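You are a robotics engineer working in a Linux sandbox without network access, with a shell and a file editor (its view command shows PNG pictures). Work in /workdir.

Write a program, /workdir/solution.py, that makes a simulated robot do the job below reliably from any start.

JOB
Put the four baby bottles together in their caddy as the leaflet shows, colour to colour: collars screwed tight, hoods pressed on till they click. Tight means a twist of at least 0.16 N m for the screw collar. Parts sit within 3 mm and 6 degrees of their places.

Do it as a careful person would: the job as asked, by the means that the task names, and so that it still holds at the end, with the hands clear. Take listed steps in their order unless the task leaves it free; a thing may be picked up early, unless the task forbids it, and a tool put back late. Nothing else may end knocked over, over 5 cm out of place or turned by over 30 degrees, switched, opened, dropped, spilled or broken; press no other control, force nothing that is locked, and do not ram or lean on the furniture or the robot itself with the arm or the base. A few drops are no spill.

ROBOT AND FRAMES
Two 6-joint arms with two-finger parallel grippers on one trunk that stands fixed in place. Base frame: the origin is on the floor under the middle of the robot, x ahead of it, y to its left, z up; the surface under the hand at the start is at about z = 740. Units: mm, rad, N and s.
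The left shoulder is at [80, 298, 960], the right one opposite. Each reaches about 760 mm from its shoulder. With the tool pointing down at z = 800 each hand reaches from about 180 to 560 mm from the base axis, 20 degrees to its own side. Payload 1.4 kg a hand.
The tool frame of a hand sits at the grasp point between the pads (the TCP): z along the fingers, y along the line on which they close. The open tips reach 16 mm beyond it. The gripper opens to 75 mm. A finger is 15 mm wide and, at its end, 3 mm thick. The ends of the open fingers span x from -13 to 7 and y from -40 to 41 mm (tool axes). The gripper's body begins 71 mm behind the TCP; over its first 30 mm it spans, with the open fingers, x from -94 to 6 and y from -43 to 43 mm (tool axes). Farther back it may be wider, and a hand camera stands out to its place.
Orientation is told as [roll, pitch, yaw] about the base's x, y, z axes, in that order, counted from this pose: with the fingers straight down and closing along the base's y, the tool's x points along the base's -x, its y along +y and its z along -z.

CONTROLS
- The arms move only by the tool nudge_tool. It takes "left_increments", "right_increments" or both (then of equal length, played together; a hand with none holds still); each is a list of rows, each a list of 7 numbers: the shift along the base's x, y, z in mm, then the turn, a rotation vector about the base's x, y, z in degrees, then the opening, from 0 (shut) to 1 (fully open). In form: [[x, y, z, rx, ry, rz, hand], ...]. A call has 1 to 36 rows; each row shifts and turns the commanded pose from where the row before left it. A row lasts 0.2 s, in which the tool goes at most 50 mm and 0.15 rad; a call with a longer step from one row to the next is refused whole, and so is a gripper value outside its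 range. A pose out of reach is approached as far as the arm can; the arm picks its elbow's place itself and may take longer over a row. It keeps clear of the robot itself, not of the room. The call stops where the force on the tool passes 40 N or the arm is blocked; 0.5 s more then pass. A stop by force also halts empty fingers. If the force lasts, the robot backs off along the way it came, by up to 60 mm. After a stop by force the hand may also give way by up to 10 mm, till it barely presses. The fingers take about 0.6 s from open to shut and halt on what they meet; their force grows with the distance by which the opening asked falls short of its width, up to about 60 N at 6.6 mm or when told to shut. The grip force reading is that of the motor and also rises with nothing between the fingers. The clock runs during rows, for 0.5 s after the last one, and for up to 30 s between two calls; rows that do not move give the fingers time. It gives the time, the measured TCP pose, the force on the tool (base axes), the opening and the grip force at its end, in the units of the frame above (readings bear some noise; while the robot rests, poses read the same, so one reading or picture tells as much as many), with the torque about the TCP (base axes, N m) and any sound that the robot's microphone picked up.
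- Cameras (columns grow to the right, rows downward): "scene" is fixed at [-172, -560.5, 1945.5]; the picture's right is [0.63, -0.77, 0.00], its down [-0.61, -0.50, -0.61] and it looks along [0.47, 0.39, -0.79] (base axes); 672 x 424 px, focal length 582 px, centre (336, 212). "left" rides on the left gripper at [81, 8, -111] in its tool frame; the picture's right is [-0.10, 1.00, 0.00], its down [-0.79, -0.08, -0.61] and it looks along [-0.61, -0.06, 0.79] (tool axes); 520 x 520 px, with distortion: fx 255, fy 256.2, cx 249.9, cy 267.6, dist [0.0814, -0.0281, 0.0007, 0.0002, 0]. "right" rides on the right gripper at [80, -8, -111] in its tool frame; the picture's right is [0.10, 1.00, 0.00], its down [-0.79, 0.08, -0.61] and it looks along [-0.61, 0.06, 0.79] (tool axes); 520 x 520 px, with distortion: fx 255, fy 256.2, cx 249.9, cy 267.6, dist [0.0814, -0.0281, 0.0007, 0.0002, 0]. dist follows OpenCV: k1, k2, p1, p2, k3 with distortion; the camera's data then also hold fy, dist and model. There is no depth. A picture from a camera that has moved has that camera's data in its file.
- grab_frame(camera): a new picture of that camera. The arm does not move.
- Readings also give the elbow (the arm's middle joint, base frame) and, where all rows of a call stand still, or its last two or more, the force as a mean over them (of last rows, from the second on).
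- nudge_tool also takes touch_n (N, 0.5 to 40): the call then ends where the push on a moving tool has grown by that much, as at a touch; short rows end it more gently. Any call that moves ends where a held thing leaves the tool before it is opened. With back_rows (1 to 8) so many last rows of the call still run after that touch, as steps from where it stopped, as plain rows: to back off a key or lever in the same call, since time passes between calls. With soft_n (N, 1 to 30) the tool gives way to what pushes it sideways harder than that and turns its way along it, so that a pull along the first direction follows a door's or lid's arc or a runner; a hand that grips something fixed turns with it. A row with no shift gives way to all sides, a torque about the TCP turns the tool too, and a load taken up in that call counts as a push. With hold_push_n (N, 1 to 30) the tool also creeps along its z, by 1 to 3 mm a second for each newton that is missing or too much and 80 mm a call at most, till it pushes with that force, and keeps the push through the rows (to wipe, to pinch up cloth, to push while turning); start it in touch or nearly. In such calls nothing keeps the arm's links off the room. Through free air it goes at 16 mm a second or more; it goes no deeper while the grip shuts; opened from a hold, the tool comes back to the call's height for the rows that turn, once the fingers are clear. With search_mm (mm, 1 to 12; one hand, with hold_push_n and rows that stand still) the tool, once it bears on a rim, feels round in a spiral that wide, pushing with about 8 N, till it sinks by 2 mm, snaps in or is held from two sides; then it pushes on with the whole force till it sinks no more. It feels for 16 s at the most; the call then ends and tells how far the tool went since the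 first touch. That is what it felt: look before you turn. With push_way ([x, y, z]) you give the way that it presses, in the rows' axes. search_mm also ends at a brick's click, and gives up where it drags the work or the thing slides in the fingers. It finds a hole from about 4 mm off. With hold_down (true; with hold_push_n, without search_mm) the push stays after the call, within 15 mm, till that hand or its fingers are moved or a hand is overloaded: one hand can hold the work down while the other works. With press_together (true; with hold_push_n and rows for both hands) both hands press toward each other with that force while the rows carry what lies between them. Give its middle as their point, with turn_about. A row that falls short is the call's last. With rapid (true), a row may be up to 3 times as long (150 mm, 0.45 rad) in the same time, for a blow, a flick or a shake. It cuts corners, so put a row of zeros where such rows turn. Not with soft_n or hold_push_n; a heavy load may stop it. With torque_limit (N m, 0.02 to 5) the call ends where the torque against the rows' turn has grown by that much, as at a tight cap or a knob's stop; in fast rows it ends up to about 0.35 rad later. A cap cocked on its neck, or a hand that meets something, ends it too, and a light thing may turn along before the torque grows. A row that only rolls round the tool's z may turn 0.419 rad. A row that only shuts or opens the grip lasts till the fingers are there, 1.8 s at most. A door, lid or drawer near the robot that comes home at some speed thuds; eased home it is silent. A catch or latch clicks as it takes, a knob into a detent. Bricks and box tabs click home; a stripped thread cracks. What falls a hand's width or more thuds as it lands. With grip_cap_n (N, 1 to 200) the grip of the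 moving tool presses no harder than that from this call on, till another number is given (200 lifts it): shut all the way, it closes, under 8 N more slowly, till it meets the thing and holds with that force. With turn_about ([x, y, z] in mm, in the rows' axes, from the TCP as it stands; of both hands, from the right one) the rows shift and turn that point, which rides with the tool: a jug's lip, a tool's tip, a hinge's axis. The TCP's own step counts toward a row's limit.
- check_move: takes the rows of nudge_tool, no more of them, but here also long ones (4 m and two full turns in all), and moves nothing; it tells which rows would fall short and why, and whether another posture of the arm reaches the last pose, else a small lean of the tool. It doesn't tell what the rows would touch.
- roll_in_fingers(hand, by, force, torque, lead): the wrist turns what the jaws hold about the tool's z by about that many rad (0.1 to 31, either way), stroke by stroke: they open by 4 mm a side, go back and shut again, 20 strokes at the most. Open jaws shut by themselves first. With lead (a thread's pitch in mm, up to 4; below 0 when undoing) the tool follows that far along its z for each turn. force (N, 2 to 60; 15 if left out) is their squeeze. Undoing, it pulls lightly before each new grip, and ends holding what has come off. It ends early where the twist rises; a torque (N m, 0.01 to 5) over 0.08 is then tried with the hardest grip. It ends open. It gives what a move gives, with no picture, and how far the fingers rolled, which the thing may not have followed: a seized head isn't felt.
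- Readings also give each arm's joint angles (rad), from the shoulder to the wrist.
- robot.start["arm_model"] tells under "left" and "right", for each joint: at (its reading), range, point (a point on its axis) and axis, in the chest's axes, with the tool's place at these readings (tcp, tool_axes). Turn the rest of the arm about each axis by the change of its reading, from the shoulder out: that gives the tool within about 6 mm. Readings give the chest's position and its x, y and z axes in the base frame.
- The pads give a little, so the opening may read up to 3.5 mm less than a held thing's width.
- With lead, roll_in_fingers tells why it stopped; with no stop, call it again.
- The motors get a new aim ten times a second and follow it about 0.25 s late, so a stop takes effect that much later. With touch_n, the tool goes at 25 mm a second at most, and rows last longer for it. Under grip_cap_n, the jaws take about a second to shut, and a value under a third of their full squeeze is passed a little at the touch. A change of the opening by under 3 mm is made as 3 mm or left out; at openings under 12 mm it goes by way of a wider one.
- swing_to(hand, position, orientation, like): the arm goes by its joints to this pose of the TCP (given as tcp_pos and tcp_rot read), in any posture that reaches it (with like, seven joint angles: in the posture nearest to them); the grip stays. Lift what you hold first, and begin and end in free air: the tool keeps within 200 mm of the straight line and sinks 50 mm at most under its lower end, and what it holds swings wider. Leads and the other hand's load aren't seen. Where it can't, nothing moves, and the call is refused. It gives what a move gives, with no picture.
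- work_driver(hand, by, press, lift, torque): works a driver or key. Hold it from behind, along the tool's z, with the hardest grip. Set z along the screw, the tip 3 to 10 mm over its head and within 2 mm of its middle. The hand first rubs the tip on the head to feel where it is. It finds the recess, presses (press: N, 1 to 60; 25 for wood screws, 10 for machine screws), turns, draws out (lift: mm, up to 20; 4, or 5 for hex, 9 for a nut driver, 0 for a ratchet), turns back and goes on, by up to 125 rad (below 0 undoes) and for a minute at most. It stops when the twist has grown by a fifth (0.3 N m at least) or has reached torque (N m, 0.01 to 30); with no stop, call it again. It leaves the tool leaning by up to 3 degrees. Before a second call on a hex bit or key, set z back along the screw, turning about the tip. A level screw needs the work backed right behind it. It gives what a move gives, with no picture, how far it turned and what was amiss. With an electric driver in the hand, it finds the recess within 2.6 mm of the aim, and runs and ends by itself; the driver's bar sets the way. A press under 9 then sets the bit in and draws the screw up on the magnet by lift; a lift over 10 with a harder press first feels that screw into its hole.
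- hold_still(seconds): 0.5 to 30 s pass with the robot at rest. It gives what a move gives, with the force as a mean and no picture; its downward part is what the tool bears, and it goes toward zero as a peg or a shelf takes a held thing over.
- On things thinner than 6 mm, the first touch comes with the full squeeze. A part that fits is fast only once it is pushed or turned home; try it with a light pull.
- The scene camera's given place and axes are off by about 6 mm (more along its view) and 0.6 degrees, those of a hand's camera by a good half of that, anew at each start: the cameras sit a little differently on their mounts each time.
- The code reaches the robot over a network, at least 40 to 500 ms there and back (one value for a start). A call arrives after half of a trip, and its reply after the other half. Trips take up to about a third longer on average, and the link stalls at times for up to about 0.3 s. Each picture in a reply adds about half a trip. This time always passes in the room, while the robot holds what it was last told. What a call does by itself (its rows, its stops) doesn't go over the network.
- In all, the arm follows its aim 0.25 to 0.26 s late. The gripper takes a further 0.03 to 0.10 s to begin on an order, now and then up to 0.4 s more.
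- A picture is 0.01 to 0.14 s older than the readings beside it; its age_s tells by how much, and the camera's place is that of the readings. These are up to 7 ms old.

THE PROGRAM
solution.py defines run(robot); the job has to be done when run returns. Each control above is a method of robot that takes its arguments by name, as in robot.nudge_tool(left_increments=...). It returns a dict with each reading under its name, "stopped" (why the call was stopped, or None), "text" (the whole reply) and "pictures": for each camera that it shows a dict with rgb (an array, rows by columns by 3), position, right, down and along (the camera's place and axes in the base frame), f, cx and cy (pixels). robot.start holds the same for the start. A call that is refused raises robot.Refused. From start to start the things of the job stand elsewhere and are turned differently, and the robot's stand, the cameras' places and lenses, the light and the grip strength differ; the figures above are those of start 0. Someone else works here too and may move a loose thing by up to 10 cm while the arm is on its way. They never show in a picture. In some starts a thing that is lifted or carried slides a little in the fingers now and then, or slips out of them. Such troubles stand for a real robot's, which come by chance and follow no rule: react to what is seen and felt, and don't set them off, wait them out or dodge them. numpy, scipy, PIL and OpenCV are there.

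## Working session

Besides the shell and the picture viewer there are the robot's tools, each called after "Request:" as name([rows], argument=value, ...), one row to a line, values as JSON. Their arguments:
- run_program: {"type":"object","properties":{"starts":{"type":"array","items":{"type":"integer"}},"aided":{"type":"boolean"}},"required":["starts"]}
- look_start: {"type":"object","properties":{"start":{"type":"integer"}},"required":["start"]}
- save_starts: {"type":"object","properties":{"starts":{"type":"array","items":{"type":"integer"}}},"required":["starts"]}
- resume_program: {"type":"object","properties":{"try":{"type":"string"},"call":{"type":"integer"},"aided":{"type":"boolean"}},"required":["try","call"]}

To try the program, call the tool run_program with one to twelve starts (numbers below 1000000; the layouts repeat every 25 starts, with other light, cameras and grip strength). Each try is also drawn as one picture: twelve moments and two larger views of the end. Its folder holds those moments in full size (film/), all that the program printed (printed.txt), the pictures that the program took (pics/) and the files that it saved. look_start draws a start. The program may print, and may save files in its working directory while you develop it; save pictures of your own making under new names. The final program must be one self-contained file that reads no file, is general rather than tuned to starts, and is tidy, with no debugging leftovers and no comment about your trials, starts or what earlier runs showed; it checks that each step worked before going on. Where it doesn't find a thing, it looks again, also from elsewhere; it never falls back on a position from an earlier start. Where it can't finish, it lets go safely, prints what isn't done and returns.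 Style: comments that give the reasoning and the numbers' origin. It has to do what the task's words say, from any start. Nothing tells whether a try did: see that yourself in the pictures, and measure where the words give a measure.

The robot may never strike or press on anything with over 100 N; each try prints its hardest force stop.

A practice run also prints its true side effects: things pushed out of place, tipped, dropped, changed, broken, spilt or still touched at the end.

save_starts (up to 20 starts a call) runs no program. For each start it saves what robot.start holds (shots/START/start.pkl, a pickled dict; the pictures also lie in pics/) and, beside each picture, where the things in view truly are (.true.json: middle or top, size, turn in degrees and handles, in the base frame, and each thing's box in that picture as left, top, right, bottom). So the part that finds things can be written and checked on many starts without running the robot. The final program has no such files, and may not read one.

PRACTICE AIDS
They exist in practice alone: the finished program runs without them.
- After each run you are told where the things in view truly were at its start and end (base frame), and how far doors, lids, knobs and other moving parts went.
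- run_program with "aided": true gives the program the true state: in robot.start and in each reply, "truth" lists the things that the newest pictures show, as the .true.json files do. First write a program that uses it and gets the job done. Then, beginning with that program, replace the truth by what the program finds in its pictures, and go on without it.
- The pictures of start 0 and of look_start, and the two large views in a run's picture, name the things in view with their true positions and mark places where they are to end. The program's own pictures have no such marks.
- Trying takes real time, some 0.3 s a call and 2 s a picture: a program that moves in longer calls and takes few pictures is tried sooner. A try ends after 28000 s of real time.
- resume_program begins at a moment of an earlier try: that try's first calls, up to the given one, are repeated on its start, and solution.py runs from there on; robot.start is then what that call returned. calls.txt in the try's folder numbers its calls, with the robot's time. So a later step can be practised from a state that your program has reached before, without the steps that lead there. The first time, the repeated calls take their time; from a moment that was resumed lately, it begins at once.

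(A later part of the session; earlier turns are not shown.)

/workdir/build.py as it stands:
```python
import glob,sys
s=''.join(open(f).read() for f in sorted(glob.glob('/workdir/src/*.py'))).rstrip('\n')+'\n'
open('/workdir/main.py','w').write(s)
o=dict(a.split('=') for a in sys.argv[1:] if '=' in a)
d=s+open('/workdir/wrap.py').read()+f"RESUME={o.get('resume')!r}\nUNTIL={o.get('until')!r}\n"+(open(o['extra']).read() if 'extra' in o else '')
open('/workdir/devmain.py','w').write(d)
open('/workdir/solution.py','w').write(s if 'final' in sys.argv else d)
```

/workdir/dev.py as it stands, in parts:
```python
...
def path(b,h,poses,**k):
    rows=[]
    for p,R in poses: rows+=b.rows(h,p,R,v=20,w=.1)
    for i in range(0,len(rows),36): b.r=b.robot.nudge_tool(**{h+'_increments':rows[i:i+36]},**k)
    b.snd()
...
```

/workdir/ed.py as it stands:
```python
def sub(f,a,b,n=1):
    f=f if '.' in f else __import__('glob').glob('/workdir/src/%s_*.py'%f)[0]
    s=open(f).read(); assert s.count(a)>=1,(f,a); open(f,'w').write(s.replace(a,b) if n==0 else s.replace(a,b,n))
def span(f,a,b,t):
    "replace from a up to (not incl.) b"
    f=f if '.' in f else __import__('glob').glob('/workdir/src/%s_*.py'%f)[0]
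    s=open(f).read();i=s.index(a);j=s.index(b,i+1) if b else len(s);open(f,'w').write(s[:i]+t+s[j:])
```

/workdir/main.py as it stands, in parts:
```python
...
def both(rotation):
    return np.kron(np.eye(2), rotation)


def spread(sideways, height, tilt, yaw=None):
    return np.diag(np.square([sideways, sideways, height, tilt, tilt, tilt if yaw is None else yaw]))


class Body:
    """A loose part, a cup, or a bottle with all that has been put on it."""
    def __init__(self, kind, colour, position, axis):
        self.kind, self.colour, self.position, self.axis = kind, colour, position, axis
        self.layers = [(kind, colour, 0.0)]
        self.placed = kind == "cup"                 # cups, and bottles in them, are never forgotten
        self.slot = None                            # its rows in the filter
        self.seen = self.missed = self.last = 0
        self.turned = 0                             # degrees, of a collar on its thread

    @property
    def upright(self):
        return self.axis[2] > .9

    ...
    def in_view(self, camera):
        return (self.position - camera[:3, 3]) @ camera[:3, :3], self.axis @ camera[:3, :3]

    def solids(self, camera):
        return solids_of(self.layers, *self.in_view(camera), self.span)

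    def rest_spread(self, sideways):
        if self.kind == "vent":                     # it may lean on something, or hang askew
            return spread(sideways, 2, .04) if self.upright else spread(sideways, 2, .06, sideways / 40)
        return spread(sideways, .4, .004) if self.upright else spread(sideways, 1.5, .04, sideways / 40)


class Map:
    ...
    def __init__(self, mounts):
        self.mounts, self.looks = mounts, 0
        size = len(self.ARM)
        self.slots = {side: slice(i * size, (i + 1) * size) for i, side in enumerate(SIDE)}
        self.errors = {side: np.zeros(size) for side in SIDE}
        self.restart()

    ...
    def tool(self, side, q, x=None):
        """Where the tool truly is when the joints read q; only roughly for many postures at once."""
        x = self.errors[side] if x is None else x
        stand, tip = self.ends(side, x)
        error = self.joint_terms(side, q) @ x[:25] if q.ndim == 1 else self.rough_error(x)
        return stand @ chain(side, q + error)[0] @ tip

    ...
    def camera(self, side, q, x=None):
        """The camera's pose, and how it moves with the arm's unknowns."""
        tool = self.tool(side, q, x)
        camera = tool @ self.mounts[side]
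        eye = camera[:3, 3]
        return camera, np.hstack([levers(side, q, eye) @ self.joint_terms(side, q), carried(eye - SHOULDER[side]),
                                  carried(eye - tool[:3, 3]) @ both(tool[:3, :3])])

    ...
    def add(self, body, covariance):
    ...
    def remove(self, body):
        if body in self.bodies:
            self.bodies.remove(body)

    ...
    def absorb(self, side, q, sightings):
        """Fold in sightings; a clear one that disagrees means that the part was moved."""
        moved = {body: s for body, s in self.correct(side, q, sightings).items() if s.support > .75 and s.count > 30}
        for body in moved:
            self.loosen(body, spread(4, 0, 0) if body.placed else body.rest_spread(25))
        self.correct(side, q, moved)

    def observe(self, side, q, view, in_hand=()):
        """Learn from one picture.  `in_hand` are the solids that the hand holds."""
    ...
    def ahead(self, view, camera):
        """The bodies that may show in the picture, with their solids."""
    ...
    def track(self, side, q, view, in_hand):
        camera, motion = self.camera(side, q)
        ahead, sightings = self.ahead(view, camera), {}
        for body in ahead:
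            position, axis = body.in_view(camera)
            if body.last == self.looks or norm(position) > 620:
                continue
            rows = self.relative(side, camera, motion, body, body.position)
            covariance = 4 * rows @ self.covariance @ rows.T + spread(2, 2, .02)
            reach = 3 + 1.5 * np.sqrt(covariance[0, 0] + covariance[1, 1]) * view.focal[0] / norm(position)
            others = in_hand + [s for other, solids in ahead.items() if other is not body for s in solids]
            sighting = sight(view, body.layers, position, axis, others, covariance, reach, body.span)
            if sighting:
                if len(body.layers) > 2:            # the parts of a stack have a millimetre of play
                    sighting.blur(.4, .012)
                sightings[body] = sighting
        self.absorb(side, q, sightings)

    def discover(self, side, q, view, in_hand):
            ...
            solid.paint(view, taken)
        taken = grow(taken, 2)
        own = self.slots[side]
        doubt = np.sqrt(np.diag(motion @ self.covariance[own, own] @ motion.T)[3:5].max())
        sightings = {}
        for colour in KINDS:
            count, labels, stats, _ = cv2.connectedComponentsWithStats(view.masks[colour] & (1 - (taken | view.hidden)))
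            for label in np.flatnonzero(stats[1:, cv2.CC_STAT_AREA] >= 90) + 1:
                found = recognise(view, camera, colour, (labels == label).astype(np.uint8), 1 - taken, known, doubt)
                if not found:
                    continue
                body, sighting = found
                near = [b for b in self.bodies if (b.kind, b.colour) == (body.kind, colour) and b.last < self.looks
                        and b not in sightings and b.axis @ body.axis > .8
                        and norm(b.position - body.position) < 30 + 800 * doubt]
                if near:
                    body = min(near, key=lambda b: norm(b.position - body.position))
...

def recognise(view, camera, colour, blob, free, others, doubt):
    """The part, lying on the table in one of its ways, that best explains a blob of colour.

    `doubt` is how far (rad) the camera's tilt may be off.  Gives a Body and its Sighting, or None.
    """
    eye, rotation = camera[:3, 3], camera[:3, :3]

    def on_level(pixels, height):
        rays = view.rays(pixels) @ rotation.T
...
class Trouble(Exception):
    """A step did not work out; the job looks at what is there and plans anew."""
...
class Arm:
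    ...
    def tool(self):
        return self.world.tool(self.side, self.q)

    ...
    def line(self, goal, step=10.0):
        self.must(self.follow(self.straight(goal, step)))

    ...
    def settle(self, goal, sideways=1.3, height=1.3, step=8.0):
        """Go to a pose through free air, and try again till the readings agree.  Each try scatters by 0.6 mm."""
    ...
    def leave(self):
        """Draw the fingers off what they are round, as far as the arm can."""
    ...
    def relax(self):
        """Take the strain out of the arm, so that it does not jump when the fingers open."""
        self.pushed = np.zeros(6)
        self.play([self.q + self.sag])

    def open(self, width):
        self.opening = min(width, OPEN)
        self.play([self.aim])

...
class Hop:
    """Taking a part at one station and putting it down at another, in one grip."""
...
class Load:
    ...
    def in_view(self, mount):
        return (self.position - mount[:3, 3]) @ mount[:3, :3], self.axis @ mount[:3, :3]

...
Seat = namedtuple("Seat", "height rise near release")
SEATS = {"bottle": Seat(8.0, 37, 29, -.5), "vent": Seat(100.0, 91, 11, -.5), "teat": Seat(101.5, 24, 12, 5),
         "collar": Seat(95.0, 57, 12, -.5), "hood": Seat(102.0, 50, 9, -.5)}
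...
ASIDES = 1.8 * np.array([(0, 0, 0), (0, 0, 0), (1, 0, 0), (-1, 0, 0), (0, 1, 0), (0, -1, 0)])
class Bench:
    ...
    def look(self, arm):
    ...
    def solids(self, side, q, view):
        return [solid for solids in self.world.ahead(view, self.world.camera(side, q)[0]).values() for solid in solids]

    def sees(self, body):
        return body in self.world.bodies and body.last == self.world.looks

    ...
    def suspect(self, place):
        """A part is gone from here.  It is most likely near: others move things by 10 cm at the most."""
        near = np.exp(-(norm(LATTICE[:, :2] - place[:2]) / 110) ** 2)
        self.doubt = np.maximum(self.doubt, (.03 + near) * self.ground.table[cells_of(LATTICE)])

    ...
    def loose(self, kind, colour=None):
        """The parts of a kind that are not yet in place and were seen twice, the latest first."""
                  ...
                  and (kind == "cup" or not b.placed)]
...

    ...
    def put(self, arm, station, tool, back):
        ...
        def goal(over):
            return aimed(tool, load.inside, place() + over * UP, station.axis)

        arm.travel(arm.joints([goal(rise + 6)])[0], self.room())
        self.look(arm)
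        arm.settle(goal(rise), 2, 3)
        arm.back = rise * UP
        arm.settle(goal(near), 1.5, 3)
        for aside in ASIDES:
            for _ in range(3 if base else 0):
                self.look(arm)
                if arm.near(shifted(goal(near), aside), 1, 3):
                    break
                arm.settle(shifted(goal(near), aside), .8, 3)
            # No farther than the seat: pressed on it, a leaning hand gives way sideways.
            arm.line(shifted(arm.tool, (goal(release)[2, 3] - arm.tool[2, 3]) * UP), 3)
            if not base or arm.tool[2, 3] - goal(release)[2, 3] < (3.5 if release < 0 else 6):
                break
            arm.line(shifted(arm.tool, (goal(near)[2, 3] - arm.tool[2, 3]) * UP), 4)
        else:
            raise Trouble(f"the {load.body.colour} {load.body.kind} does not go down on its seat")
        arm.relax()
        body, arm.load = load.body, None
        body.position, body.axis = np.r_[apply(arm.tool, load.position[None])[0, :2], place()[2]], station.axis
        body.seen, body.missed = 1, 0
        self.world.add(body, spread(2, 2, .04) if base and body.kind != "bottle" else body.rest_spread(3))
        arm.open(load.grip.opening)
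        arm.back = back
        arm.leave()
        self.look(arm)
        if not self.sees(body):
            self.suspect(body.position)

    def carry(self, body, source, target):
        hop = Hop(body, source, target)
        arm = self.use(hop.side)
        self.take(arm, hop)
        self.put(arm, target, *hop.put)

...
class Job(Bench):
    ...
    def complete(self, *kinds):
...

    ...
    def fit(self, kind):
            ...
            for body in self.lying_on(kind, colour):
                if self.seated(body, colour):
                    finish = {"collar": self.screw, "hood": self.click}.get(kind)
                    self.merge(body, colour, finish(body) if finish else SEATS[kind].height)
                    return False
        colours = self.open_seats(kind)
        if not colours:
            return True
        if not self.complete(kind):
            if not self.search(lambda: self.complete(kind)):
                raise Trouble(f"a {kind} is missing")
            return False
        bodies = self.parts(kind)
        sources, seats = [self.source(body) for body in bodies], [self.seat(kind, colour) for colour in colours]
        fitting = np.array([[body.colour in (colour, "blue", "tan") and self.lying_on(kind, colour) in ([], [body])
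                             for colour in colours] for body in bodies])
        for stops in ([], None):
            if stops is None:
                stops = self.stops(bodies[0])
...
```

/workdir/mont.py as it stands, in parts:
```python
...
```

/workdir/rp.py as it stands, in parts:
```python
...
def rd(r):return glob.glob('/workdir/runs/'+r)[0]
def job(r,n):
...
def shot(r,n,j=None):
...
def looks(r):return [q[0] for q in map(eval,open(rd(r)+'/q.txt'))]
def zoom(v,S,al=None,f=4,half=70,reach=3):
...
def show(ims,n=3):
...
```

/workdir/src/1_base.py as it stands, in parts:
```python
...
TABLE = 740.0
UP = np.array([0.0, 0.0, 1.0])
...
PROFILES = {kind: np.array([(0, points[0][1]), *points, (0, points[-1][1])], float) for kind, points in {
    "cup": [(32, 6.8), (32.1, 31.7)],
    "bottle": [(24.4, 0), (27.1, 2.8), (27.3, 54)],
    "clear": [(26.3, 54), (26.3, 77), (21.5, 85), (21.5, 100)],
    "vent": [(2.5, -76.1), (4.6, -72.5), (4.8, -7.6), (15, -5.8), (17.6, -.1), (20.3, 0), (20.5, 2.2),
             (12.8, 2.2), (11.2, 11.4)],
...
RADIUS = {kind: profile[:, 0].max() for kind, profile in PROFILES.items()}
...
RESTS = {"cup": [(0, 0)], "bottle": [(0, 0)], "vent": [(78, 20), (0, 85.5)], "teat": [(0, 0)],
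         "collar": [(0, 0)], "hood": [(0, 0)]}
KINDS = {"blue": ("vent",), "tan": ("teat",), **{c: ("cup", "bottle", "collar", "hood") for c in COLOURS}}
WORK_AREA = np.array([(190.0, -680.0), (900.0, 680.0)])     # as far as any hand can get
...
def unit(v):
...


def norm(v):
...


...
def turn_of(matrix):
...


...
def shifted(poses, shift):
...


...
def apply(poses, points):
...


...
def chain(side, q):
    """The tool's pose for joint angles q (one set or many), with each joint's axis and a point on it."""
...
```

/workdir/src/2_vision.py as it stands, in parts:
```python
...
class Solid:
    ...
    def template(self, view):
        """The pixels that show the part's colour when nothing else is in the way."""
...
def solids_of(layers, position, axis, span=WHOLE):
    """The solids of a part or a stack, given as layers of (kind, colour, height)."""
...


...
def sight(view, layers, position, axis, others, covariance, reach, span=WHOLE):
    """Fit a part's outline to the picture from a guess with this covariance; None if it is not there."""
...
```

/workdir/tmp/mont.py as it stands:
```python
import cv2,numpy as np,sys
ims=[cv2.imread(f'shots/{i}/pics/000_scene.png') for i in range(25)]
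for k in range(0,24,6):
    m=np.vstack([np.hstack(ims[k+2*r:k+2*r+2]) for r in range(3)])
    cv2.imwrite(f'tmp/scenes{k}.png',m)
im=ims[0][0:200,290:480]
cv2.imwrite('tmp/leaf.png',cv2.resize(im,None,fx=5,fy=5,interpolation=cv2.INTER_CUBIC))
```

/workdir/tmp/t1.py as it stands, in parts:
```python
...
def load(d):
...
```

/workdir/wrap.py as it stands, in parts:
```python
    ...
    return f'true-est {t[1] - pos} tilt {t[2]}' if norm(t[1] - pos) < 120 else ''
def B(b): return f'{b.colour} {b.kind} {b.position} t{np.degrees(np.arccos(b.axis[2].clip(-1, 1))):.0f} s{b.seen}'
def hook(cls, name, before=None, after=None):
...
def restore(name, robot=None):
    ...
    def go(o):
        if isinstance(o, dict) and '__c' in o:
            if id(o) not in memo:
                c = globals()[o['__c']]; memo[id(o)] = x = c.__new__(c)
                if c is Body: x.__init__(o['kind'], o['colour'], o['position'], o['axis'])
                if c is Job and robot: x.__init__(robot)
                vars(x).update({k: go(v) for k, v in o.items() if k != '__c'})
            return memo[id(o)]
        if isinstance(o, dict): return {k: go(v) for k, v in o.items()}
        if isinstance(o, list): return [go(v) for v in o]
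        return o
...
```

```bash
cd /workdir && W=190 ./lg 039_start12 334 460 "load|line|seated|TROUBLE|!!|shut|take" | cut -d' ' -f2,4- | sed -E 's/\| X.*//'
```

```text
334 take grip 4.5 lean 12.0 cost 0.0 0.0 seat [489.8 -129.8 849.6]
344 shut 26.4 13.8
345 line [-0.5 -0.4 -83.4] w 24.8
346 look r n1 load ok in [2.6 0. 22.6] a-10.7 w24.8 at [548.3 -379.4 757.8] T [-7.3 0.4 0.2] tilt 0 
348 look r n5 load ok in [2.9 0.1 23.3] a-12.3 w24.8 at [489.2 -129.4 880.3] T [-5.5 0.4 -0.3] tilt 1 | +yellow bottle [489.7 -129.9 748.1] t0 s7 T [-6.7 -0.1 -0.1] tilt 0
352 look r n5 load ok in [3.2 -0.1 22.3] a-12.3 w24.8 at [489.6 -130.5 860.7] T [-5.6 1.5 -0.7] tilt 0 | +yellow bottle [489.7 -130.1 748.2] t0 s8 T [-6.7 0.1 -0.2] tilt 0
353 line [0.6 0.8 11.] w 24.8
357 seated True [-0.3 1. 102.6] tan teat [489.5 -129.1 850.8] t0 s2
357 take grip 4.5 lean 6.0 cost 0.1 0.0 seat [490.3 -213.3 849.2]
365 shut 27.4 6.2
366 line [1.4 0. -80.3] w 27.1
367 look r n4 load ok in [1.9 0.1 22.1] a-5.3 w27.1 at [280.2 -316.2 760.6] T [-8.2 1.2 0.4] tilt 0 
369 look r n7 load ok in [2. 0. 22.2] a-5.4 w27.1 at [490.4 -211.1 878.6] T [-6.4 1.1 0.4] tilt 0 | +purple bottle [490.4 -213.2 747.7] t0 s24 T [-7.4 0.2 0.3] tilt 0
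372 look r n7 load ok in [1.9 0.1 22.2] a-4.9 w27.1 at [491.2 -213.2 859.7] T [-6.9 0.4 0.3] tilt 1 | +purple bottle [490.4 -213.2 747.7] t0 s25 T [-7.4 0.2 0.3] tilt 0
373 line [1.6 0.8 4.7] w 30.7
377 seated True [-0.6 0.7 102.1] tan teat [490. -212.5 849.9] t0 s2
377 take grip 4.5 lean 24.0 cost 0.1 0.1 seat [488.5 34.3 850.]
385 shut 25.4 11.7
386 line [-0.7 0.4 -80.] w 25.4
387 look r n3 load ok in [6.8 0. 23.7] a-23.7 w25.4 at [405.5 -237.5 760.9] T [-7.5 0.5 1.1] tilt 0 
389 look r n3 load ok in [5.4 -0. 24.2] a-20.4 w25.4 at [488.7 37.6 888.3] T [-6.7 -0.6 -0.3] tilt 0 | +teal bottle [488.6 34.3 748.5] t0 s17 T [-6.6 -0.3 -0.5] tilt 0
392 look r n3 load ok in [6.5 -0.1 23.7] a-22.7 w25.4 at [487.1 34.8 862.] T [-5.8 0.5 0.1] tilt 2 | +teal bottle [488.5 34.1 748.5] t0 s18 T [-6.5 -0.1 -0.5] tilt 0
396 look r n3 load ok in [6.5 0.1 24.1] a-23.0 w25.4 at [488.4 33.4 860.3] T [-5.7 -0.2 -0.3] tilt 1 | +teal bottle [488.5 34. 748.5] t0 s19 T [-6.5 0. -0.5] tilt 0
397 line [1.3 0.5 9.4] w 25.4
401 seated True [-1.3 1.1 102.6] tan teat [487.5 34.9 851.1] t1 s2
401 take grip 4.5 lean 30.0 cost 0.2 0.2 seat [489.4 -48.1 849.4]
411 shut 25.4 1.2
412 line [0.9 -0.4 -84.2] w 25.4
413 look r n0 load ok in [6.3 -0.1 21.1] a-29.6 w25.4 at [602. -268.6 757.4] T [-8. -0.4 -0.4] tilt 0 
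415 look r n4 load ok in [6.5 0. 21.8] a-30.4 w25.4 at [487.6 -47.6 876.9] T [-5.6 0.6 2.1] tilt 0 | +pink bottle [489.4 -48. 747.9] t0 s37 T [-6.4 0. 0.1] tilt 0
419 look r n4 load ok in [6.5 -0.1 20.7] a-29.6 w25.4 at [488.5 -49.3 857.9] T [-5.9 1.2 1.1] tilt 1 | +pink bottle [489.4 -48. 747.9] t0 s38 T [-6.4 0. 0.1] tilt 0
422 look r n4 load ok in [6.6 -0. 20.8] a-30.0 w25.4 at [489.4 -47.2 860.8] T [-5.4 1.2 1.2] tilt 0 | +pink bottle [489.5 -48. 747.9] t0 s39 T [-6.5 -0. 0.1] tilt 0
423 line [1.7 2.2 8.3] w 25.4
433 seated False [3.8 12.1 103.3] tan teat [493.3 -35.9 851.2] t6 s2
433 take grip 4.5 lean 24.0 cost 0.1 0.1 seat [489.5 -48. 849.4]
437 TROUBLE the tan teat is not where it was
```

```bash
cd /workdir && cat > tmp/e.py <<'E'
import sys;sys.path.insert(0,'/workdir')
from ed import *
sub('7','"teat": Seat(101.5, 24, 12, 5)','"teat": Seat(101.5, 24, 11.5, 11.5)')
span('7','        for aside in ASIDES:','        arm.relax()\n        body','''        for aside in ASIDES:
            for _ in range(4 if base else 0):
                self.look(arm)
                if arm.near(shifted(goal(near), aside), .9, 1.7):
                    break
                arm.settle(shifted(goal(near), aside), .7, 1.4)
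            if release == near:
                break
            # No farther than the seat: pressed on it, a leaning hand gives way sideways.
            arm.line(shifted(arm.tool, (goal(release)[2, 3] - arm.tool[2, 3]) * UP), 3)
            if not base or arm.tool[2, 3] - goal(0)[2, 3] < 3:
                break
            arm.line(shifted(arm.tool, (goal(near)[2, 3] - arm.tool[2, 3]) * UP), 4)
        else:
            raise Trouble(f"the {load.body.colour} {load.body.kind} does not go down on its seat")
''')
# ---- free poses
sub('3','''        self.seen = self.missed = self.last = 0
''','''        self.seen = self.missed = self.last = 0
        self.askew = False                          # it lies in none of its usual ways
''')
sub('3','''    def rest_spread(self, sideways):
''','''    def rest_spread(self, sideways):
        if self.askew:
            return spread(sideways, sideways / 3, .02 + sideways / 100)
''')
sub('3','''        self.mounts, self.looks = mounts, 0
''','''        self.mounts, self.looks = mounts, 0
        self.astray = None                          # the kind of part that may lie in any way at present
''')
sub('3','''            if sighting:
                if len(body.layers) > 2:''','''            if sighting and (body.placed or body.kind != self.astray or sighting.support > .8):
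                if len(body.layers) > 2:''')
span('3','                found = recognise(','        self.absorb(side, q, sightings)\n        for body','''                blob = Blob(view, camera, colour, (labels == label).astype(np.uint8), 1 - taken)
                body, sighting = blob.recognise(known, doubt, self.astray)
                if not body:
                    continue
                near = [b for b in self.bodies if (b.kind, b.colour) == (body.kind, colour) and b.last < self.looks
                        and b not in sightings and norm(b.position - body.position) < 30 + 800 * doubt]
                same = [b for b in near if b.placed or b.axis @ body.axis > .8 and not (b.askew or body.askew)]
                if same:
                    body = min(same, key=lambda b: norm(b.position - body.position))
                else:
                    for other in near if body.kind == self.astray else ():
                        self.remove(other)
                    self.add(body, body.rest_spread(40))
                sightings[body] = sighting
''')
span('3','def recognise(',None,'''# 90 directions, some 21 degrees apart, and the upright.
AXES = [UP] + [np.array([np.sqrt(1 - z * z) * np.cos(2.4 * i), np.sqrt(1 - z * z) * np.sin(2.4 * i), z])
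               for i, z in enumerate(np.linspace(.975, -1, 90))]


def middle_of(mask):
    moments = cv2.moments(mask, True)
    return np.array([moments["m10"], moments["m01"]]) / max(moments["m00"], 1), moments["m00"]


class Blob:
    """A patch of colour that no known part accounts for.  `free` are the pixels that no known part covers."""

    def __init__(self, view, camera, colour, mask, free):
        self.view, self.camera, self.colour, self.mask, self.free = view, camera, colour, mask, free
        self.eye = camera[:3, 3]
        self.centre, self.area = middle_of(mask)

    def ray(self, pixels):
        return unit(self.view.rays(pixels)) @ self.camera[:3, :3].T

    def on_level(self, pixels, height):
        rays = self.ray(pixels)
        return self.eye + rays * ((height - self.eye[2]) / np.minimum(rays[..., 2:], -.05))

    def shape(self, body):
        return body.solids(self.camera)[0].template(self.view) & self.free

    def overlap(self, shape):
        return cv2.countNonZero(shape & self.mask) / cv2.countNonZero(shape | self.mask)

    def resting(self, kind):
        """Guesses, as (overlap, body), of a part that lies on the table in one of its usual ways."""
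        for tilt, height in RESTS[kind]:
            offset = (-15 if tilt else 4) if kind == "vent" else PROFILES[kind][1:-1, 1].mean()
            level = TABLE + height + offset * np.cos(np.radians(tilt))
            spot = self.on_level(self.centre, level)
            if (spot[:2] < WORK_AREA[0]).any() or (spot[:2] > WORK_AREA[1]).any() or norm(spot - self.eye) > 600:
                continue
            axes = [UP]
            if tilt:                                # along the blob, either way round
                flat = self.on_level(np.argwhere(self.mask)[::3, ::-1], level)[:, :2]
                way = np.r_[np.linalg.eigh(np.cov(flat.T))[1][:, 1], 0]
                axes = [np.cos(np.radians(tilt)) * UP + sign * np.sin(np.radians(tilt)) * way for sign in (1, -1)]
            for axis in axes:
                body = Body(kind, self.colour, spot - offset * axis, axis)
                for _ in range(3):                  # slide it till its pixels' middle is the blob's
                    shape = self.shape(body)
                    centre, area = middle_of(shape)
                    if not .4 < area / self.area < 2.5:
                        break
                    body.position = body.position + spot - self.on_level(centre, level)
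                else:
                    yield self.overlap(shape), body

    def tumbled(self, kind):
        """Guesses of a part that lies in any way, as far off as the blob's size says."""
        offset, ray = 0 if kind == "vent" else PROFILES[kind][1:-1, 1].mean(), self.ray(self.centre)
        start = 1.4 * RADIUS[kind] * self.view.focal[0] / np.sqrt(self.area)
        if self.area < 300 or self.eye[2] + start * ray[2] < TABLE - 120:      # too small, or a drawing
            return
        for axis in AXES:
            middle, body = self.eye + start * ray, Body(kind, self.colour, None, axis)
            body.askew = True
            for _ in range(4):
                body.position = middle - offset * axis
                shape = self.shape(body)
                centre, area = middle_of(shape)
                if area < .1 * self.area:
                    break
                own = self.ray(centre)
                middle = self.eye + (unit(middle - self.eye) + ray - own) * norm(middle - self.eye) * np.sqrt(area / self.area)
            else:
                if TABLE - 12 < body.lowest() < TABLE + 125 and body.position[0] > WORK_AREA[0, 0] - 40:
                    yield self.overlap(shape), body

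    def recognise(self, others, doubt, astray):
        """The part that best explains the blob, and its sighting.  `doubt` (rad) is that of the camera's tilt."""
        def likeliest(guesses, count):
            return [body for overlap, body in sorted(guesses, key=lambda guess: -guess[0])[:count] if overlap > .45]

        def score(body):
            covariance = body.rest_spread(20 if body.askew else 8) + spread(0, 1.5 + 300 * doubt, .02 + doubt)
            into = both(self.camera[:3, :3].T)
            sighting = sight(self.view, body.layers, *body.in_view(self.camera), others, into @ covariance @ into.T, 6, body.span)
            if not sighting or sighting.support < .65 or sighting.count < 22:
                return 0, None, None
            shape = solids_of(body.layers, sighting.position, sighting.axis, body.span)[0].template(self.view) & self.free
            if body.askew:
                body.position, body.axis = apply(self.camera, sighting.position[None])[0], self.camera[:3, :3] @ sighting.axis
            # A free pose fits more things, so it has to fit better.
            return sighting.support * self.overlap(shape) - .1 * body.askew, body, sighting

        resting = [guess for kind in KINDS[self.colour] for guess in self.resting(kind)]
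        offers = [(.5, None, None), *map(score, likeliest(resting, 2))]
        if astray in KINDS[self.colour] and max(offer[0] for offer in offers) < .85:
            offers += map(score, likeliest(self.tumbled(astray), 5))
        return max(offers, key=lambda offer: offer[0])[1:]
''')
sub('3','''    def rest_spread(self''','''    def lowest(self):
        radius, height = PROFILES["clear" if self.kind == "bottle" and self.axis[2] < 0 else self.kind].T
        return self.position[2] + (height * self.axis[2] - radius * norm(self.axis[:2])).min()

    def rest_spread(self''')
sub('7','''        arm.leave()
        self.look(arm)
        if not self.sees(body):
            self.suspect(body.position)''','''        arm.leave()
        self.world.astray = body.kind
        self.look(arm)
        if not self.sees(body):
            self.suspect(body.position)''')
sub('7','''        hop = Hop(body, source, target)
''','''        hop, self.world.astray = Hop(body, source, target), None
''')
sub('8','''        if not self.complete(kind):
''','''        if not self.complete(kind):
            self.world.astray = kind
''')
sub('wrap.py',"if c is Job and robot: x.__init__(robot)","if c is Job and robot: x.__init__(robot)\n                if c is Map: x.astray = None")
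sub('wrap.py',"s{b.seen}'","s{b.seen}{\"a\" * b.askew}'")
E
python3 tmp/e.py && python3 build.py && cat > tmp/t.py <<'E'
from rp import *
r='039_start12';ims=[]
j=job(r,433);W=j.world;W.astray='teat'
for b in j.loose('teat'):W.remove(b)
for n in [n for n in looks(r) if n>=433][:8]:
    h,q,w,v=shot(r,n,j);t=time.time();W.observe(h,q,v);t=time.time()-t
    T=[b for b in W.bodies if b.kind=='teat']
    print(n,round(t,2),[(B(b),j.sees(b),b.position+20*b.axis,b.axis) for b in T])
    cam=W.camera(h,q)[0];A=W.ahead(v,cam);al=[s for S in A.values() for s in S]
    for b in T:
        if b in A: ims.append(zoom(v,A[b],al,f=4,half=50))
show(ims,4)
E
./py tmp/t.py; ./lg 039_start12 433 440 look
```

```text
433 0.1 []
435 0.48 [('tan teat [490.36 -45.16 857.2 ] t19 s1a', True, array([492.88, -39.25, 876.14]), array([0.13, 0.3 , 0.95]))]
437 0.12 [('tan teat [490.56 -45.08 856.95] t18 s2a', True, array([492.99, -39.31, 875.94]), array([0.12, 0.29, 0.95]))]
440 0.13 [('tan teat [490.79 -44.78 856.5 ] t18 s3a', True, array([493.24, -38.99, 875.49]), array([0.12, 0.29, 0.95]))]
443 0.07 [('tan teat [490.8  -44.78 856.5 ] t18 s3a', False, array([493.24, -38.99, 875.49]), array([0.12, 0.29, 0.95]))]
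445 0.18 [('tan teat [490.81 -44.78 856.5 ] t18 s3a', False, array([493.26, -38.98, 875.48]), array([0.12, 0.29, 0.95]))]
448 0.1 [('tan teat [490.81 -44.78 856.5 ] t18 s3a', False, array([493.25, -38.98, 875.48]), array([0.12, 0.29, 0.95]))]
450 0.04 [('tan teat [490.81 -44.79 856.5 ] t18 s3a', False, array([493.25, -38.99, 875.48]), array([0.12, 0.29, 0.95]))]
 433 751 look r n6
 435 755 look r n4 | -tan teat [493.3 -35.9 851.2] t6 s2 T [-11.7 -3.1 3.9] tilt 19
 437 759 look r n4 | -tan teat [493.3 -35.9 851.2] t6 s2 T [-11.7 -3.1 3.9] tilt 19
 440 765 look r n5
```

```bash
cd /workdir && python3 build.py resume=039_start12:401
```

```text
(no output)
```

Request:
resume_program(try="039_start12", call=401, aided=true)

```text
start 12: the program ran to its end; ended at 1435 s after 314 calls; force stops 0; side effects: none; picture: runs/040_start12/film.png
truly, at the start (base frame, mm): bottle caddy middle [482.0, -90.0, 756.0], turned -90.0 degrees; baby bottle middle [360.0, -39.0, 790.0], turned -79.0 degrees; vent tube middle [544.0, -555.0, 753.0], turned -76.0 degrees; teat middle [272.0, -315.0, 760.0], turned -85.0 degrees; baby bottle middle [355.0, 74.0, 790.0], turned -128.0 degrees; vent tube middle [456.0, -559.0, 753.0], turned -66.0 degrees; teat middle [541.0, -379.0, 760.0], turned 64.0 degrees; baby bottle middle [674.0, 293.0, 790.0], turned 121.0 degrees; vent tube middle [341.0, -315.0, 753.0], turned 74.0 degrees; teat middle [398.0, -237.0, 760.0], turned 39.0 degrees; baby bottle middle [402.0, 231.0, 790.0], turned 36.0 degrees; vent tube middle [267.0, -540.0, 753.0], turned -174.0 degrees; teat middle [593.0, -269.0, 760.0], turned 96.0 degrees; screw collar middle [253.0, -389.0, 749.0], turned -17.0 degrees; bottle hood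 middle [292.0, 360.0, 764.0], turned -180.0 degrees; screw collar middle [261.0, -33.0, 749.0], turned 122.0 degrees
truly, at the end (base frame, mm): bottle caddy middle [482.0, -90.0, 756.0], turned -90.0 degrees; baby bottle middle [482.0, 34.0, 798.0], turned -78.0 degrees; vent tube middle [483.0, -212.0, 816.0], turned 175.0 degrees; teat middle [483.0, -212.0, 870.0], turned -57.0 degrees; baby bottle middle [483.0, -49.0, 798.0], turned 175.0 degrees; vent tube middle [483.0, -49.0, 816.0], turned 29.0 degrees; teat middle [481.0, -130.0, 870.0], turned 90.0 degrees; baby bottle middle [481.0, -131.0, 798.0], turned 61.0 degrees; vent tube middle [482.0, 35.0, 816.0], turned 126.0 degrees; teat middle [482.0, 35.0, 870.0], turned 70.0 degrees; baby bottle middle [483.0, -213.0, 798.0], turned -8.0 degrees; vent tube middle [481.0, -131.0, 816.0], turned 68.0 degrees; teat middle [482.0, -49.0, 870.0], turned 78.0 degrees; screw collar middle [253.0, -389.0, 749.0], turned -17.0 degrees; bottle hood middle [292.0, 360.0, 764.0], turned -180.0 degrees; screw collar middle [483.0, -49.0, 846.0], turned -105.0 degrees
Trying again: the yellow collar is not where it was.
Trying again: the pink collar is not rightly in the fingers.
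Trying again: the pink collar is not rightly in the fingers.
Trying again: the yellow collar is not where it was.
Giving up: too many tries went wrong.
Not done on the teal bottle: collar, hood.
Not done on the pink bottle: hood.
Not done on the yellow bottle: collar, hood.
Not done on the purple bottle: collar, hood.
END calls 715 clock 1435 real 474 wait 430
```

```bash
cd /workdir && W=170 ./lg 040_start12 415 716 "seated|TROUBLE|!!|shut|take|twist|press.* (1[0-9]|[2-9][0-9]) F|stroke|==|settle|search" | cut -d' ' -f2,4- | sed -E 's/\| X.*//'
```

```text
424 == fit teat real 29 wait 27
424 seated True [-0.6 -1.2 101.5] tan teat [488.9 -49.2 849.4] t1 s2
424 == fit teat real 29 wait 27
424 == fit collar real 29 wait 27
424 take grip 3 lean 12.0 cost 0.1 0.0 seat [490. -130.1 843.3]
433 settle 3 off [-1.1 -0.2 -0.2]
434 shut 52.5 23.0
447 settle 5 off [-0.2 -0.8 2.6]
453 settle 5 off [-0.8 -0.2 0.9]
458 settle 4 off [-0.5 -0.2 0.5]
464 == fit collar real 82 wait 77
464 seated True [-2.4 -0.6 95.2] yellow collar [487.4 -130.9 843.6] t0 s2
464 stroke right lean 12.0 deg 180 N 12
469 settle 3 off [-0.8 -0.4 -0.8]
470 TROUBLE the yellow collar is not where it was
471 == fit collar real 88 wait 83
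471 take grip 3 lean 18.0 cost 0.1 0.1 seat [489.6 -47.8 842.9]
481 settle 3 off [-0.6 -0.6 -0.3]
482 shut 53.1 22.9
495 settle 5 off [-2. 0.1 -1.4]
501 settle 5 off [-0.2 -1.2 1.4]
507 == fit collar real 143 wait 134
507 seated True [-3.2 -1.8 96.5] pink collar [486.7 -49.5 844.4] t0 s2
507 stroke right lean 30.0 deg 156 N 12
512 settle 3 off [-2. -0.7 1.9]
520 settle 4 off [-0.9 -0.6 0.9]
521 shut 53.1 50.1
524 press 12 39 F [-3.2, -3.3, 9.0] M [-0.08, -0.08, 0.05] tcp [484.2 -47.2 861.5] w 53.1
527 twist None {} pink collar [487.5 -49.5 843.6] t0 s5 T [-6.5 0.5 -0.6] tilt 0
532 shut 52.1 50.0
535 press 12 39 F [-2.1, -3.9, 10.9] M [-0.27, -0.04, 0.03] tcp [482.8 -44.3 858.8] w 52.1
538 twist None {} pink collar [488. -48.7 842.] t0 s6 T [-7. 0.7 0.] tilt 0
546 settle 5 off [-1.9 0. 2.2]
547 shut 52.1 49.6
550 press 12 39 F [-3.8, -3.7, 9.8] M [-0.07, 0.11, 0.1] tcp [483.2 -43.9 859.9] w 52.1
553 twist None {} pink collar [489.1 -49.2 840.4] t0 s7 T [-7.1 1.2 -0.4] tilt 0
561 settle 5 off [-0. -0.1 3.1]
562 shut 52.1 49.9
565 press 12 39 F [-6.7, -5.6, 9.5] M [-0.07, -0.1, 0.06] tcp [484.3 -43.6 858.5] w 52.1
568 twist None {} pink collar [490.5 -49.4 838.5] t0 s8 T [-7.5 1.4 -0.5] tilt 0
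569 stroke right lean 18.0 deg 60 N 24
574 settle 3 off [-0.4 -0.4 3.1]
583 settle 5 off [0.1 0.5 6.]
588 settle 5 off [-1.3 -1.4 5.3]
589 shut 47.9 50.4
589 TROUBLE the pink collar is not rightly in the fingers
592 == fit collar real 302 wait 276
592 seated True [-1. -1.3 90.3] pink collar [489.5 -49.1 838.2] t0 s10
592 stroke right lean 18.0 deg 60 N 24
598 settle 4 off [-0.3 -1.3 4.]
604 settle 5 off [-0. -0.9 5.8]
610 settle 5 off [-0.8 0.9 5.6]
615 settle 5 off [-1.4 -0.5 3.6]
616 shut 52.1 49.9
618 press 24 15 F [-1.2, -1.3, 21.4] M [-0.07, -0.1, 0.18] tcp [479.7 -52.1 858.2] w 52.1
621 twist None {} pink collar [487.2 -51.1 838.8] t0 s11 T [-6.2 2.1 -0.8] tilt 0
628 settle 5 off [-2. -1.5 0.6]
629 shut 52.1 50.1
631 press 24 15 F [-2.3, -1.5, 21.2] M [-0.1, -0.19, 0.15] tcp [478.9 -52.2 855.7] w 52.1
634 twist None {'torque_limit': 0.18} pink collar [487.2 -51. 838.8] t0 s11 T [-6.2 3. -1.8] tilt 0
641 settle 5 off [-1.3 -0.1 4.8]
642 shut 52.1 50.4
644 press 24 15 F [1.5, 1.6, 23.6] M [-0.16, -0.08, 0.2] tcp [479.5 -53.3 855.6] w 52.1
647 twist None {} pink collar [487.2 -50.9 838.8] t0 s11 T [-6.2 1.9 -1.8] tilt 0
654 settle 5 off [-4. -1.5 0.8]
655 shut 52.1 49.9
657 press 24 15 F [-2.0, -1.7, 23.3] M [-0.12, -0.15, 0.17] tcp [475.7 -51.2 855.2] w 52.1
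660 twist None {'torque_limit': 0.18} pink collar [487.3 -51. 838.9] t0 s11 T [-4.3 2. -1.9] tilt 0
667 settle 5 off [-3.3 -1.1 2.4]
668 shut 47.5 49.6
668 TROUBLE the pink collar is not rightly in the fingers
671 == fit collar real 420 wait 384
671 seated True [-3.6 -2.5 91.] pink collar [487.2 -50.9 838.9] t0 s11
671 stroke right lean 12.0 deg 60 N 24
679 settle 4 off [-1.6 -0.2 0.3]
685 settle 5 off [-1.9 -0.3 2.]
690 settle 5 off [-1.8 -0.8 4.1]
691 shut 52.1 50.3
693 press 24 15 F [0.7, 0.5, 22.5] M [-0.21, -0.1, 0.18] tcp [483.2 -53.1 856.9] w 52.1
696 twist None {} pink collar [489. -48.9 838.8] t0 s12 T [-6. 0.9 -1.8] tilt 0
703 settle 5 off [-1.8 -1.1 4.4]
704 shut 51.8 49.9
706 !! stopped in row 3 (right hand): the torque grew by the amount asked; the commanded pose is now the measured one []
706 press 24 15 F [2.2, 1.8, 1.3] M [0.01, 0.0, 0.01] tcp [487.6 -52.6 862.9] w 51.8
707 twist stopped in row 3 (right hand): the torque grew by the amount asked; the commanded pose is now the measured one {'torque_limit': 0.18} pink collar [489. -4
709 == fit collar real 467 wait 425
709 seated False [-0.3 1.7 94.8] yellow collar [489.2 -128.8 843.2] t32 s2a
709 take grip 3 lean 12.0 cost 0.3 0.0 seat [489.5 -130.4 843.4]
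715 TROUBLE the yellow collar is not where it was
715 TROUBLE too many tries went wrong
```

```bash
cd /workdir && cat > tmp/t.py <<'E'
from rp import *
j=job('040_start12',592)
A=[eval(l) for l in open(rd('040_start12')+'/a.txt')]
np.set_printoptions(precision=1)
for a in A:
    if 441<=a[0]<=453 or 566<=a[0]<=591:
        q,aim,sag=np.array(a[4]),np.array(a[3]),np.array(a[5])
        t=j.world.tool(a[1],q);print(a[0],a[2],t[:3,3],'aim-q',(aim-q)*1e3,'sag',sag*1e3)
E
./py tmp/t.py; ./py mont.py 040_start12 3 464 466 470 575 709 715
```

```text
441 13 [ 487.  -129.5  877.8] aim-q [  8.7 -19.   28.9 -32.7  10.5  14.8] sag [ 11.  -20.   20.  -20.   12.3  16.6]
443 8 [ 486.9 -131.1  876.6] aim-q [  7.5 -17.4  21.9 -27.5  10.8  18.5] sag [  9.8 -19.5  20.  -20.   11.4  15.7]
444 8 [ 486.6 -132.1  876.7] aim-q [  8.4 -14.4  18.9 -27.5  10.5  17.9] sag [  8.7 -18.5  20.  -20.   11.1  17.1]
445 8 [ 486.4 -130.6  875.6] aim-q [  6.2 -18.4  24.3 -30.5  12.3  11.3] sag [  8.5 -16.4  19.4 -20.   10.8  17.5]
446 8 [ 488.2 -133.4  876.7] aim-q [ 10.1 -19.3  28.9 -32.5   9.   17.2] sag [  7.4 -17.4  20.  -20.   11.5  14.4]
447 8 [ 488.1 -132.3  877.9] aim-q [ 10.4 -16.3  26.9 -30.5  11.7  18.6] sag [  8.7 -18.4  20.  -20.   10.2  15.8]
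449 8 [ 488.  -131.4  879.2] aim-q [  8.4 -13.7  27.6 -33.7   8.5  17.1] sag [  9.5 -17.3  20.  -20.   10.9  17.2]
450 8 [ 487.5 -131.   877.4] aim-q [  7.9 -14.9  25.6 -31.7   9.3  12.1] sag [  9.  -15.5  20.  -20.    9.8  17.2]
451 8 [ 488.1 -132.7  877.2] aim-q [ 11.3 -14.6  24.6 -30.7  12.1  21.6] sag [  8.4 -15.2  20.  -20.    9.5  14.7]
452 8 [ 487.2 -131.2  875.4] aim-q [  8.8 -18.2  24.6 -30.7  11.4  17. ] sag [  9.9 -14.9  20.  -20.   10.8  18.1]
453 8 [ 488.  -131.4  876.7] aim-q [  8.2 -15.9  22.6 -26.7   8.7  17.5] sag [  9.3 -16.6  20.  -20.   11.1  17.6]
566 3 [485.8 -44.3 862.7] aim-q [ 14.9  17.5 -30.4  19.4  30.6  40.1] sag [  2.9 -19.   20.  -20.  -18.3  19.2]
567 1 [486.3 -46.8 862.5] aim-q [ 18.9   5.  -21.   15.   14.7  32.2] sag [  2.9 -19.   20.  -20.  -18.3  19.2]
568 1 [486.5 -45.7 862.4] aim-q [ 16.9   3.  -18.   15.   13.7  30.2] sag [  2.9 -19.   20.  -20.  -18.3  19.2]
569 8 [474.3 -29.7 924.5] aim-q [ 18.   24.8 -33.3  30.2  18.9  33.9] sag [  2.9 -19.   20.  -20.  -18.3  19.2]
570 21 [482.4 -63.6 919.6] aim-q [  9.1 -32.9  45.  -46.   -0.1  17.5] sag [  2.9 -19.   20.  -20.  -18.3  19.2]
572 11 [484.6 -57.3 894.6] aim-q [  9.7 -27.3  46.  -48.3   4.6  23.5] sag [  2.9 -19.   20.  -20.  -18.3  19.2]
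573 8 [486.4 -58.4 898.7] aim-q [ 13.1 -23.3  53.  -52.3   4.   22.3] sag [  6.3 -20.   20.  -20.   -6.9  20. ]
574 8 [484.9 -57.6 894.9] aim-q [ 12.5 -27.3  46.  -48.3   7.4  26.3] sag [  9.7 -20.   20.  -20.   -1.4  20. ]
576 12 [487.5 -52.5 865.4] aim-q [ 14.1 -24.   44.3 -48.8   4.9  19.1] sag [ 11.1 -20.   20.  -20.    3.   20. ]
577 8 [486.3 -52.2 863. ] aim-q [ 13.6 -21.   29.3 -36.8   5.9  21.7] sag [ 12.6 -20.   20.  -20.    3.9  19.6]
579 9 [487.6 -50.5 862. ] aim-q [ 11.7 -29.3  50.7 -52.5   7.1  25.3] sag [ 13.1 -20.   20.  -20.    4.9  20. ]
580 8 [488.5 -51.7 862.6] aim-q [ 13.  -24.3  43.7 -45.5   4.1  21.3] sag [ 12.4 -20.   20.  -20.    6.   20. ]
581 8 [487.2 -50.1 862.7] aim-q [  9.3 -19.3  34.7 -38.5   3.2  21.3] sag [ 12.7 -20.   20.  -20.    5.1  20. ]
582 9 [488.7 -50.7 863.6] aim-q [ 11.6 -20.9  41.7 -41.5   6.3  20.3] sag [ 11.  -19.6  20.  -20.    4.1  20. ]
583 9 [488.3 -50.6 864.8] aim-q [  9.9 -22.3  48.7 -50.5   3.3  21.3] sag [ 11.3 -20.   20.  -20.    5.2  20. ]
584 9 [487.7 -53.7 860.9] aim-q [ 13.  -24.1  37.1 -45.5   0.8  24.3] sag [ 10.6 -20.   20.  -20.    4.3  20. ]
585 8 [488.2 -51.4 863.4] aim-q [ 11.2 -22.1  43.1 -46.5   1.   24.3] sag [ 11.8 -20.   20.  -20.    2.5  20. ]
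586 9 [488.5 -50.6 865.5] aim-q [ 10.9 -22.1  51.1 -52.5   2.2  19.3] sag [ 11.5 -20.   20.  -20.    1.8  20. ]
587 9 [488.4 -51.6 865.6] aim-q [ 13.6 -20.1  48.  -52.5   7.5  24. ] sag [ 11.2 -20.   20.  -20.    2.   19.7]
588 9 [487.  -52.7 864.1] aim-q [ 12.8 -18.1  39.1 -50.5   3.2  24.3] sag [ 12.4 -20.   20.  -20.    4.7  20. ]
589 1 [486.7 -52.7 865.5] aim-q [ 11.8 -15.1  39.1 -52.5   0.2  22.3] sag [ 12.6 -19.   20.  -20.    4.   20. ]
590 1 [485.6 -54.1 867.9] aim-q [ 13.6 -22.   36.  -44.    4.   24. ] sag [ 12.6 -19.   20.  -20.    4.   20. ]
591 1 [485.4 -53.6 869.8] aim-q [ 12.6 -22.   44.  -53.    4.   24. ] sag [ 12.6 -19.   20.  -20.    4.   20. ]
```

```bash
cd /workdir && cat > tmp/t.py <<'E'
from rp import *
np.set_printoptions(precision=0)
for r in ('028_start12','039_start12','040_start12'):
    A=[eval(l) for l in open(rd(r)+'/a.txt')] if glob.glob(rd(r)+'/a.txt') else []
    print(r)
    for a in [a for a in A if a[1]=='right' and a[0]<445 and a[2]>=8][::3][:16]:
        q,aim,sag=np.array(a[4]),np.array(a[3]),np.array(a[5])
        t,u=chain('right',q)[0],chain('right',aim)[0]
        print(a[0],a[2],'aim-q',(aim-q)*1e3,'sag',sag*1e3,'cart',u[:3,3]-t[:3,3],turn_of(u[:3,:3]@t[:3,:3].T)*1e3)
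E
./py tmp/t.py
```

```text
028_start12
039_start12
335 32 aim-q [ -1.  -0.  32. -24.  -1.   3.] sag [ 4.  1.  4. -4.  2.  6.] cart [-4.  0. -8.] [ 3.  7. -4.]
340 11 aim-q [ 1. -3. 11. -8.  1.  1.] sag [  1.  -5.  14. -10.   3.   4.] cart [-1.  1. -1.] [-0.  0.  0.]
347 17 aim-q [ 4.  0.  5. -6.  7.  3.] sag [  1.  -4.  18. -16.   1.   2.] cart [-0.  1. -1.] [-5. -3. -1.]
351 8 aim-q [ 6. -4. 10. -8.  7.  8.] sag [  2.  -0.  12. -12.   2.   5.] cart [-1.  2. -1.] [-4. -3. -3.]
360 11 aim-q [  5.   4.   6. -13.   2.   9.] sag [  4.  -2.  11. -10.   5.   6.] cart [-0.  1. -2.] [-2. -2. -4.]
368 18 aim-q [10.  5.  6. -7.  5.  4.] sag [ 8.  5.  4. -9.  4. 10.] cart [-1.  4. -4.] [-5.  3.  6.]
376 8 aim-q [ 4. -7.  3. -1.  2.  7.] sag [  5.  -3.  11. -11.   2.   8.] cart [-1.  2.  2.] [-0. -5. -3.]
382 11 aim-q [ 6.  5.  1. -3.  6.  6.] sag [  4.  -1.   8. -11.   2.   6.] cart [-1.  1. -2.] [-3.  2. -2.]
390 9 aim-q [ 3.  5. -6. -1.  3.  3.] sag [ 6.  4.  2. -6.  5.  8.] cart [ 0.  2. -1.] [ 1. -3. -1.]
394 8 aim-q [ 1. -1.  4. -8.  3.  4.] sag [  5.  -4.  12. -11.   4.   6.] cart [ 1.  1. -1.] [ 2. -4. -5.]
402 16 aim-q [ 2.  8. 10. -9. -0.  4.] sag [ 3.  1.  1. -5.  5.  6.] cart [-2.  1. -6.] [ 2. 10. -1.]
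407 8 aim-q [  5.  11.  10. -14.   6.   1.] sag [ 7.  5.  7. -9. 10.  6.] cart [-3.  2. -8.] [-5.  7.  2.]
414 16 aim-q [ 5. 20. -4. -1.  7.  8.] sag [  6.   6.  10. -17.  10.   6.] cart [-1.  2. -8.] [-9. 11. -5.]
418 8 aim-q [ 4. -0.  3. -7.  3.  5.] sag [  4.   3.   9. -13.   4.   6.] cart [-0.  2. -0.] [ 2. -3. -2.]
426 8 aim-q [ 5. -6.  3. -5.  2.  4.] sag [ 2.  0.  7. -8.  2.  4.] cart [-1.  2.  2.] [ 4. -6.  0.]
432 15 aim-q [ 3.  0.  5. -6.  6.  3.] sag [ 2.  0.  7. -8.  2.  4.] cart [ 0.  1. -1.] [-3. -1. -3.]
040_start12
402 16 aim-q [  2.   6.  14. -13.   2.   4.] sag [ 3.  1.  1. -5.  5.  6.] cart [-2.  1. -6.] [ 0.  8. -2.]
407 8 aim-q [ 7. 13. 11. -7. 11.  4.] sag [ 6.  4.  8. -7.  9.  6.] cart [-5.  2. -9.] [-9. 17. -2.]
411 8 aim-q [  5.   8.  10. -12.   9.   5.] sag [ 6.  8.  6. -9. 10.  5.] cart [-2.  1. -6.] [-6.  6. -3.]
418 8 aim-q [ 5. -2.  5. -7.  2.  5.] sag [ 5.  1.  8. -8.  8.  6.] cart [-1.  2. -0.] [ 2. -3. -1.]
425 13 aim-q [  9.  17.   6. -15.   4.  11.] sag [  5.  -1.  10. -10.   5.   6.] cart [-2.  2. -5.] [-3.  7. -2.]
431 9 aim-q [ 17. -10.  12. -18.  12.  22.] sag [  9.   6.   6. -10.   1.   9.] cart [0. 3. 0.] [ -3. -17.  -7.]
437 19 aim-q [  8. -11.  22. -27.   9.   7.] sag [ 16.  -9.  13. -19.  13.  20.] cart [ 1.  3. -1.] [ -0. -18.  -1.]
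441 13 aim-q [  9. -19.  29. -33.  11.  15.] sag [ 11. -20.  20. -20.  12.  17.] cart [0. 3. 1.] [  2. -24.  -8.]
```

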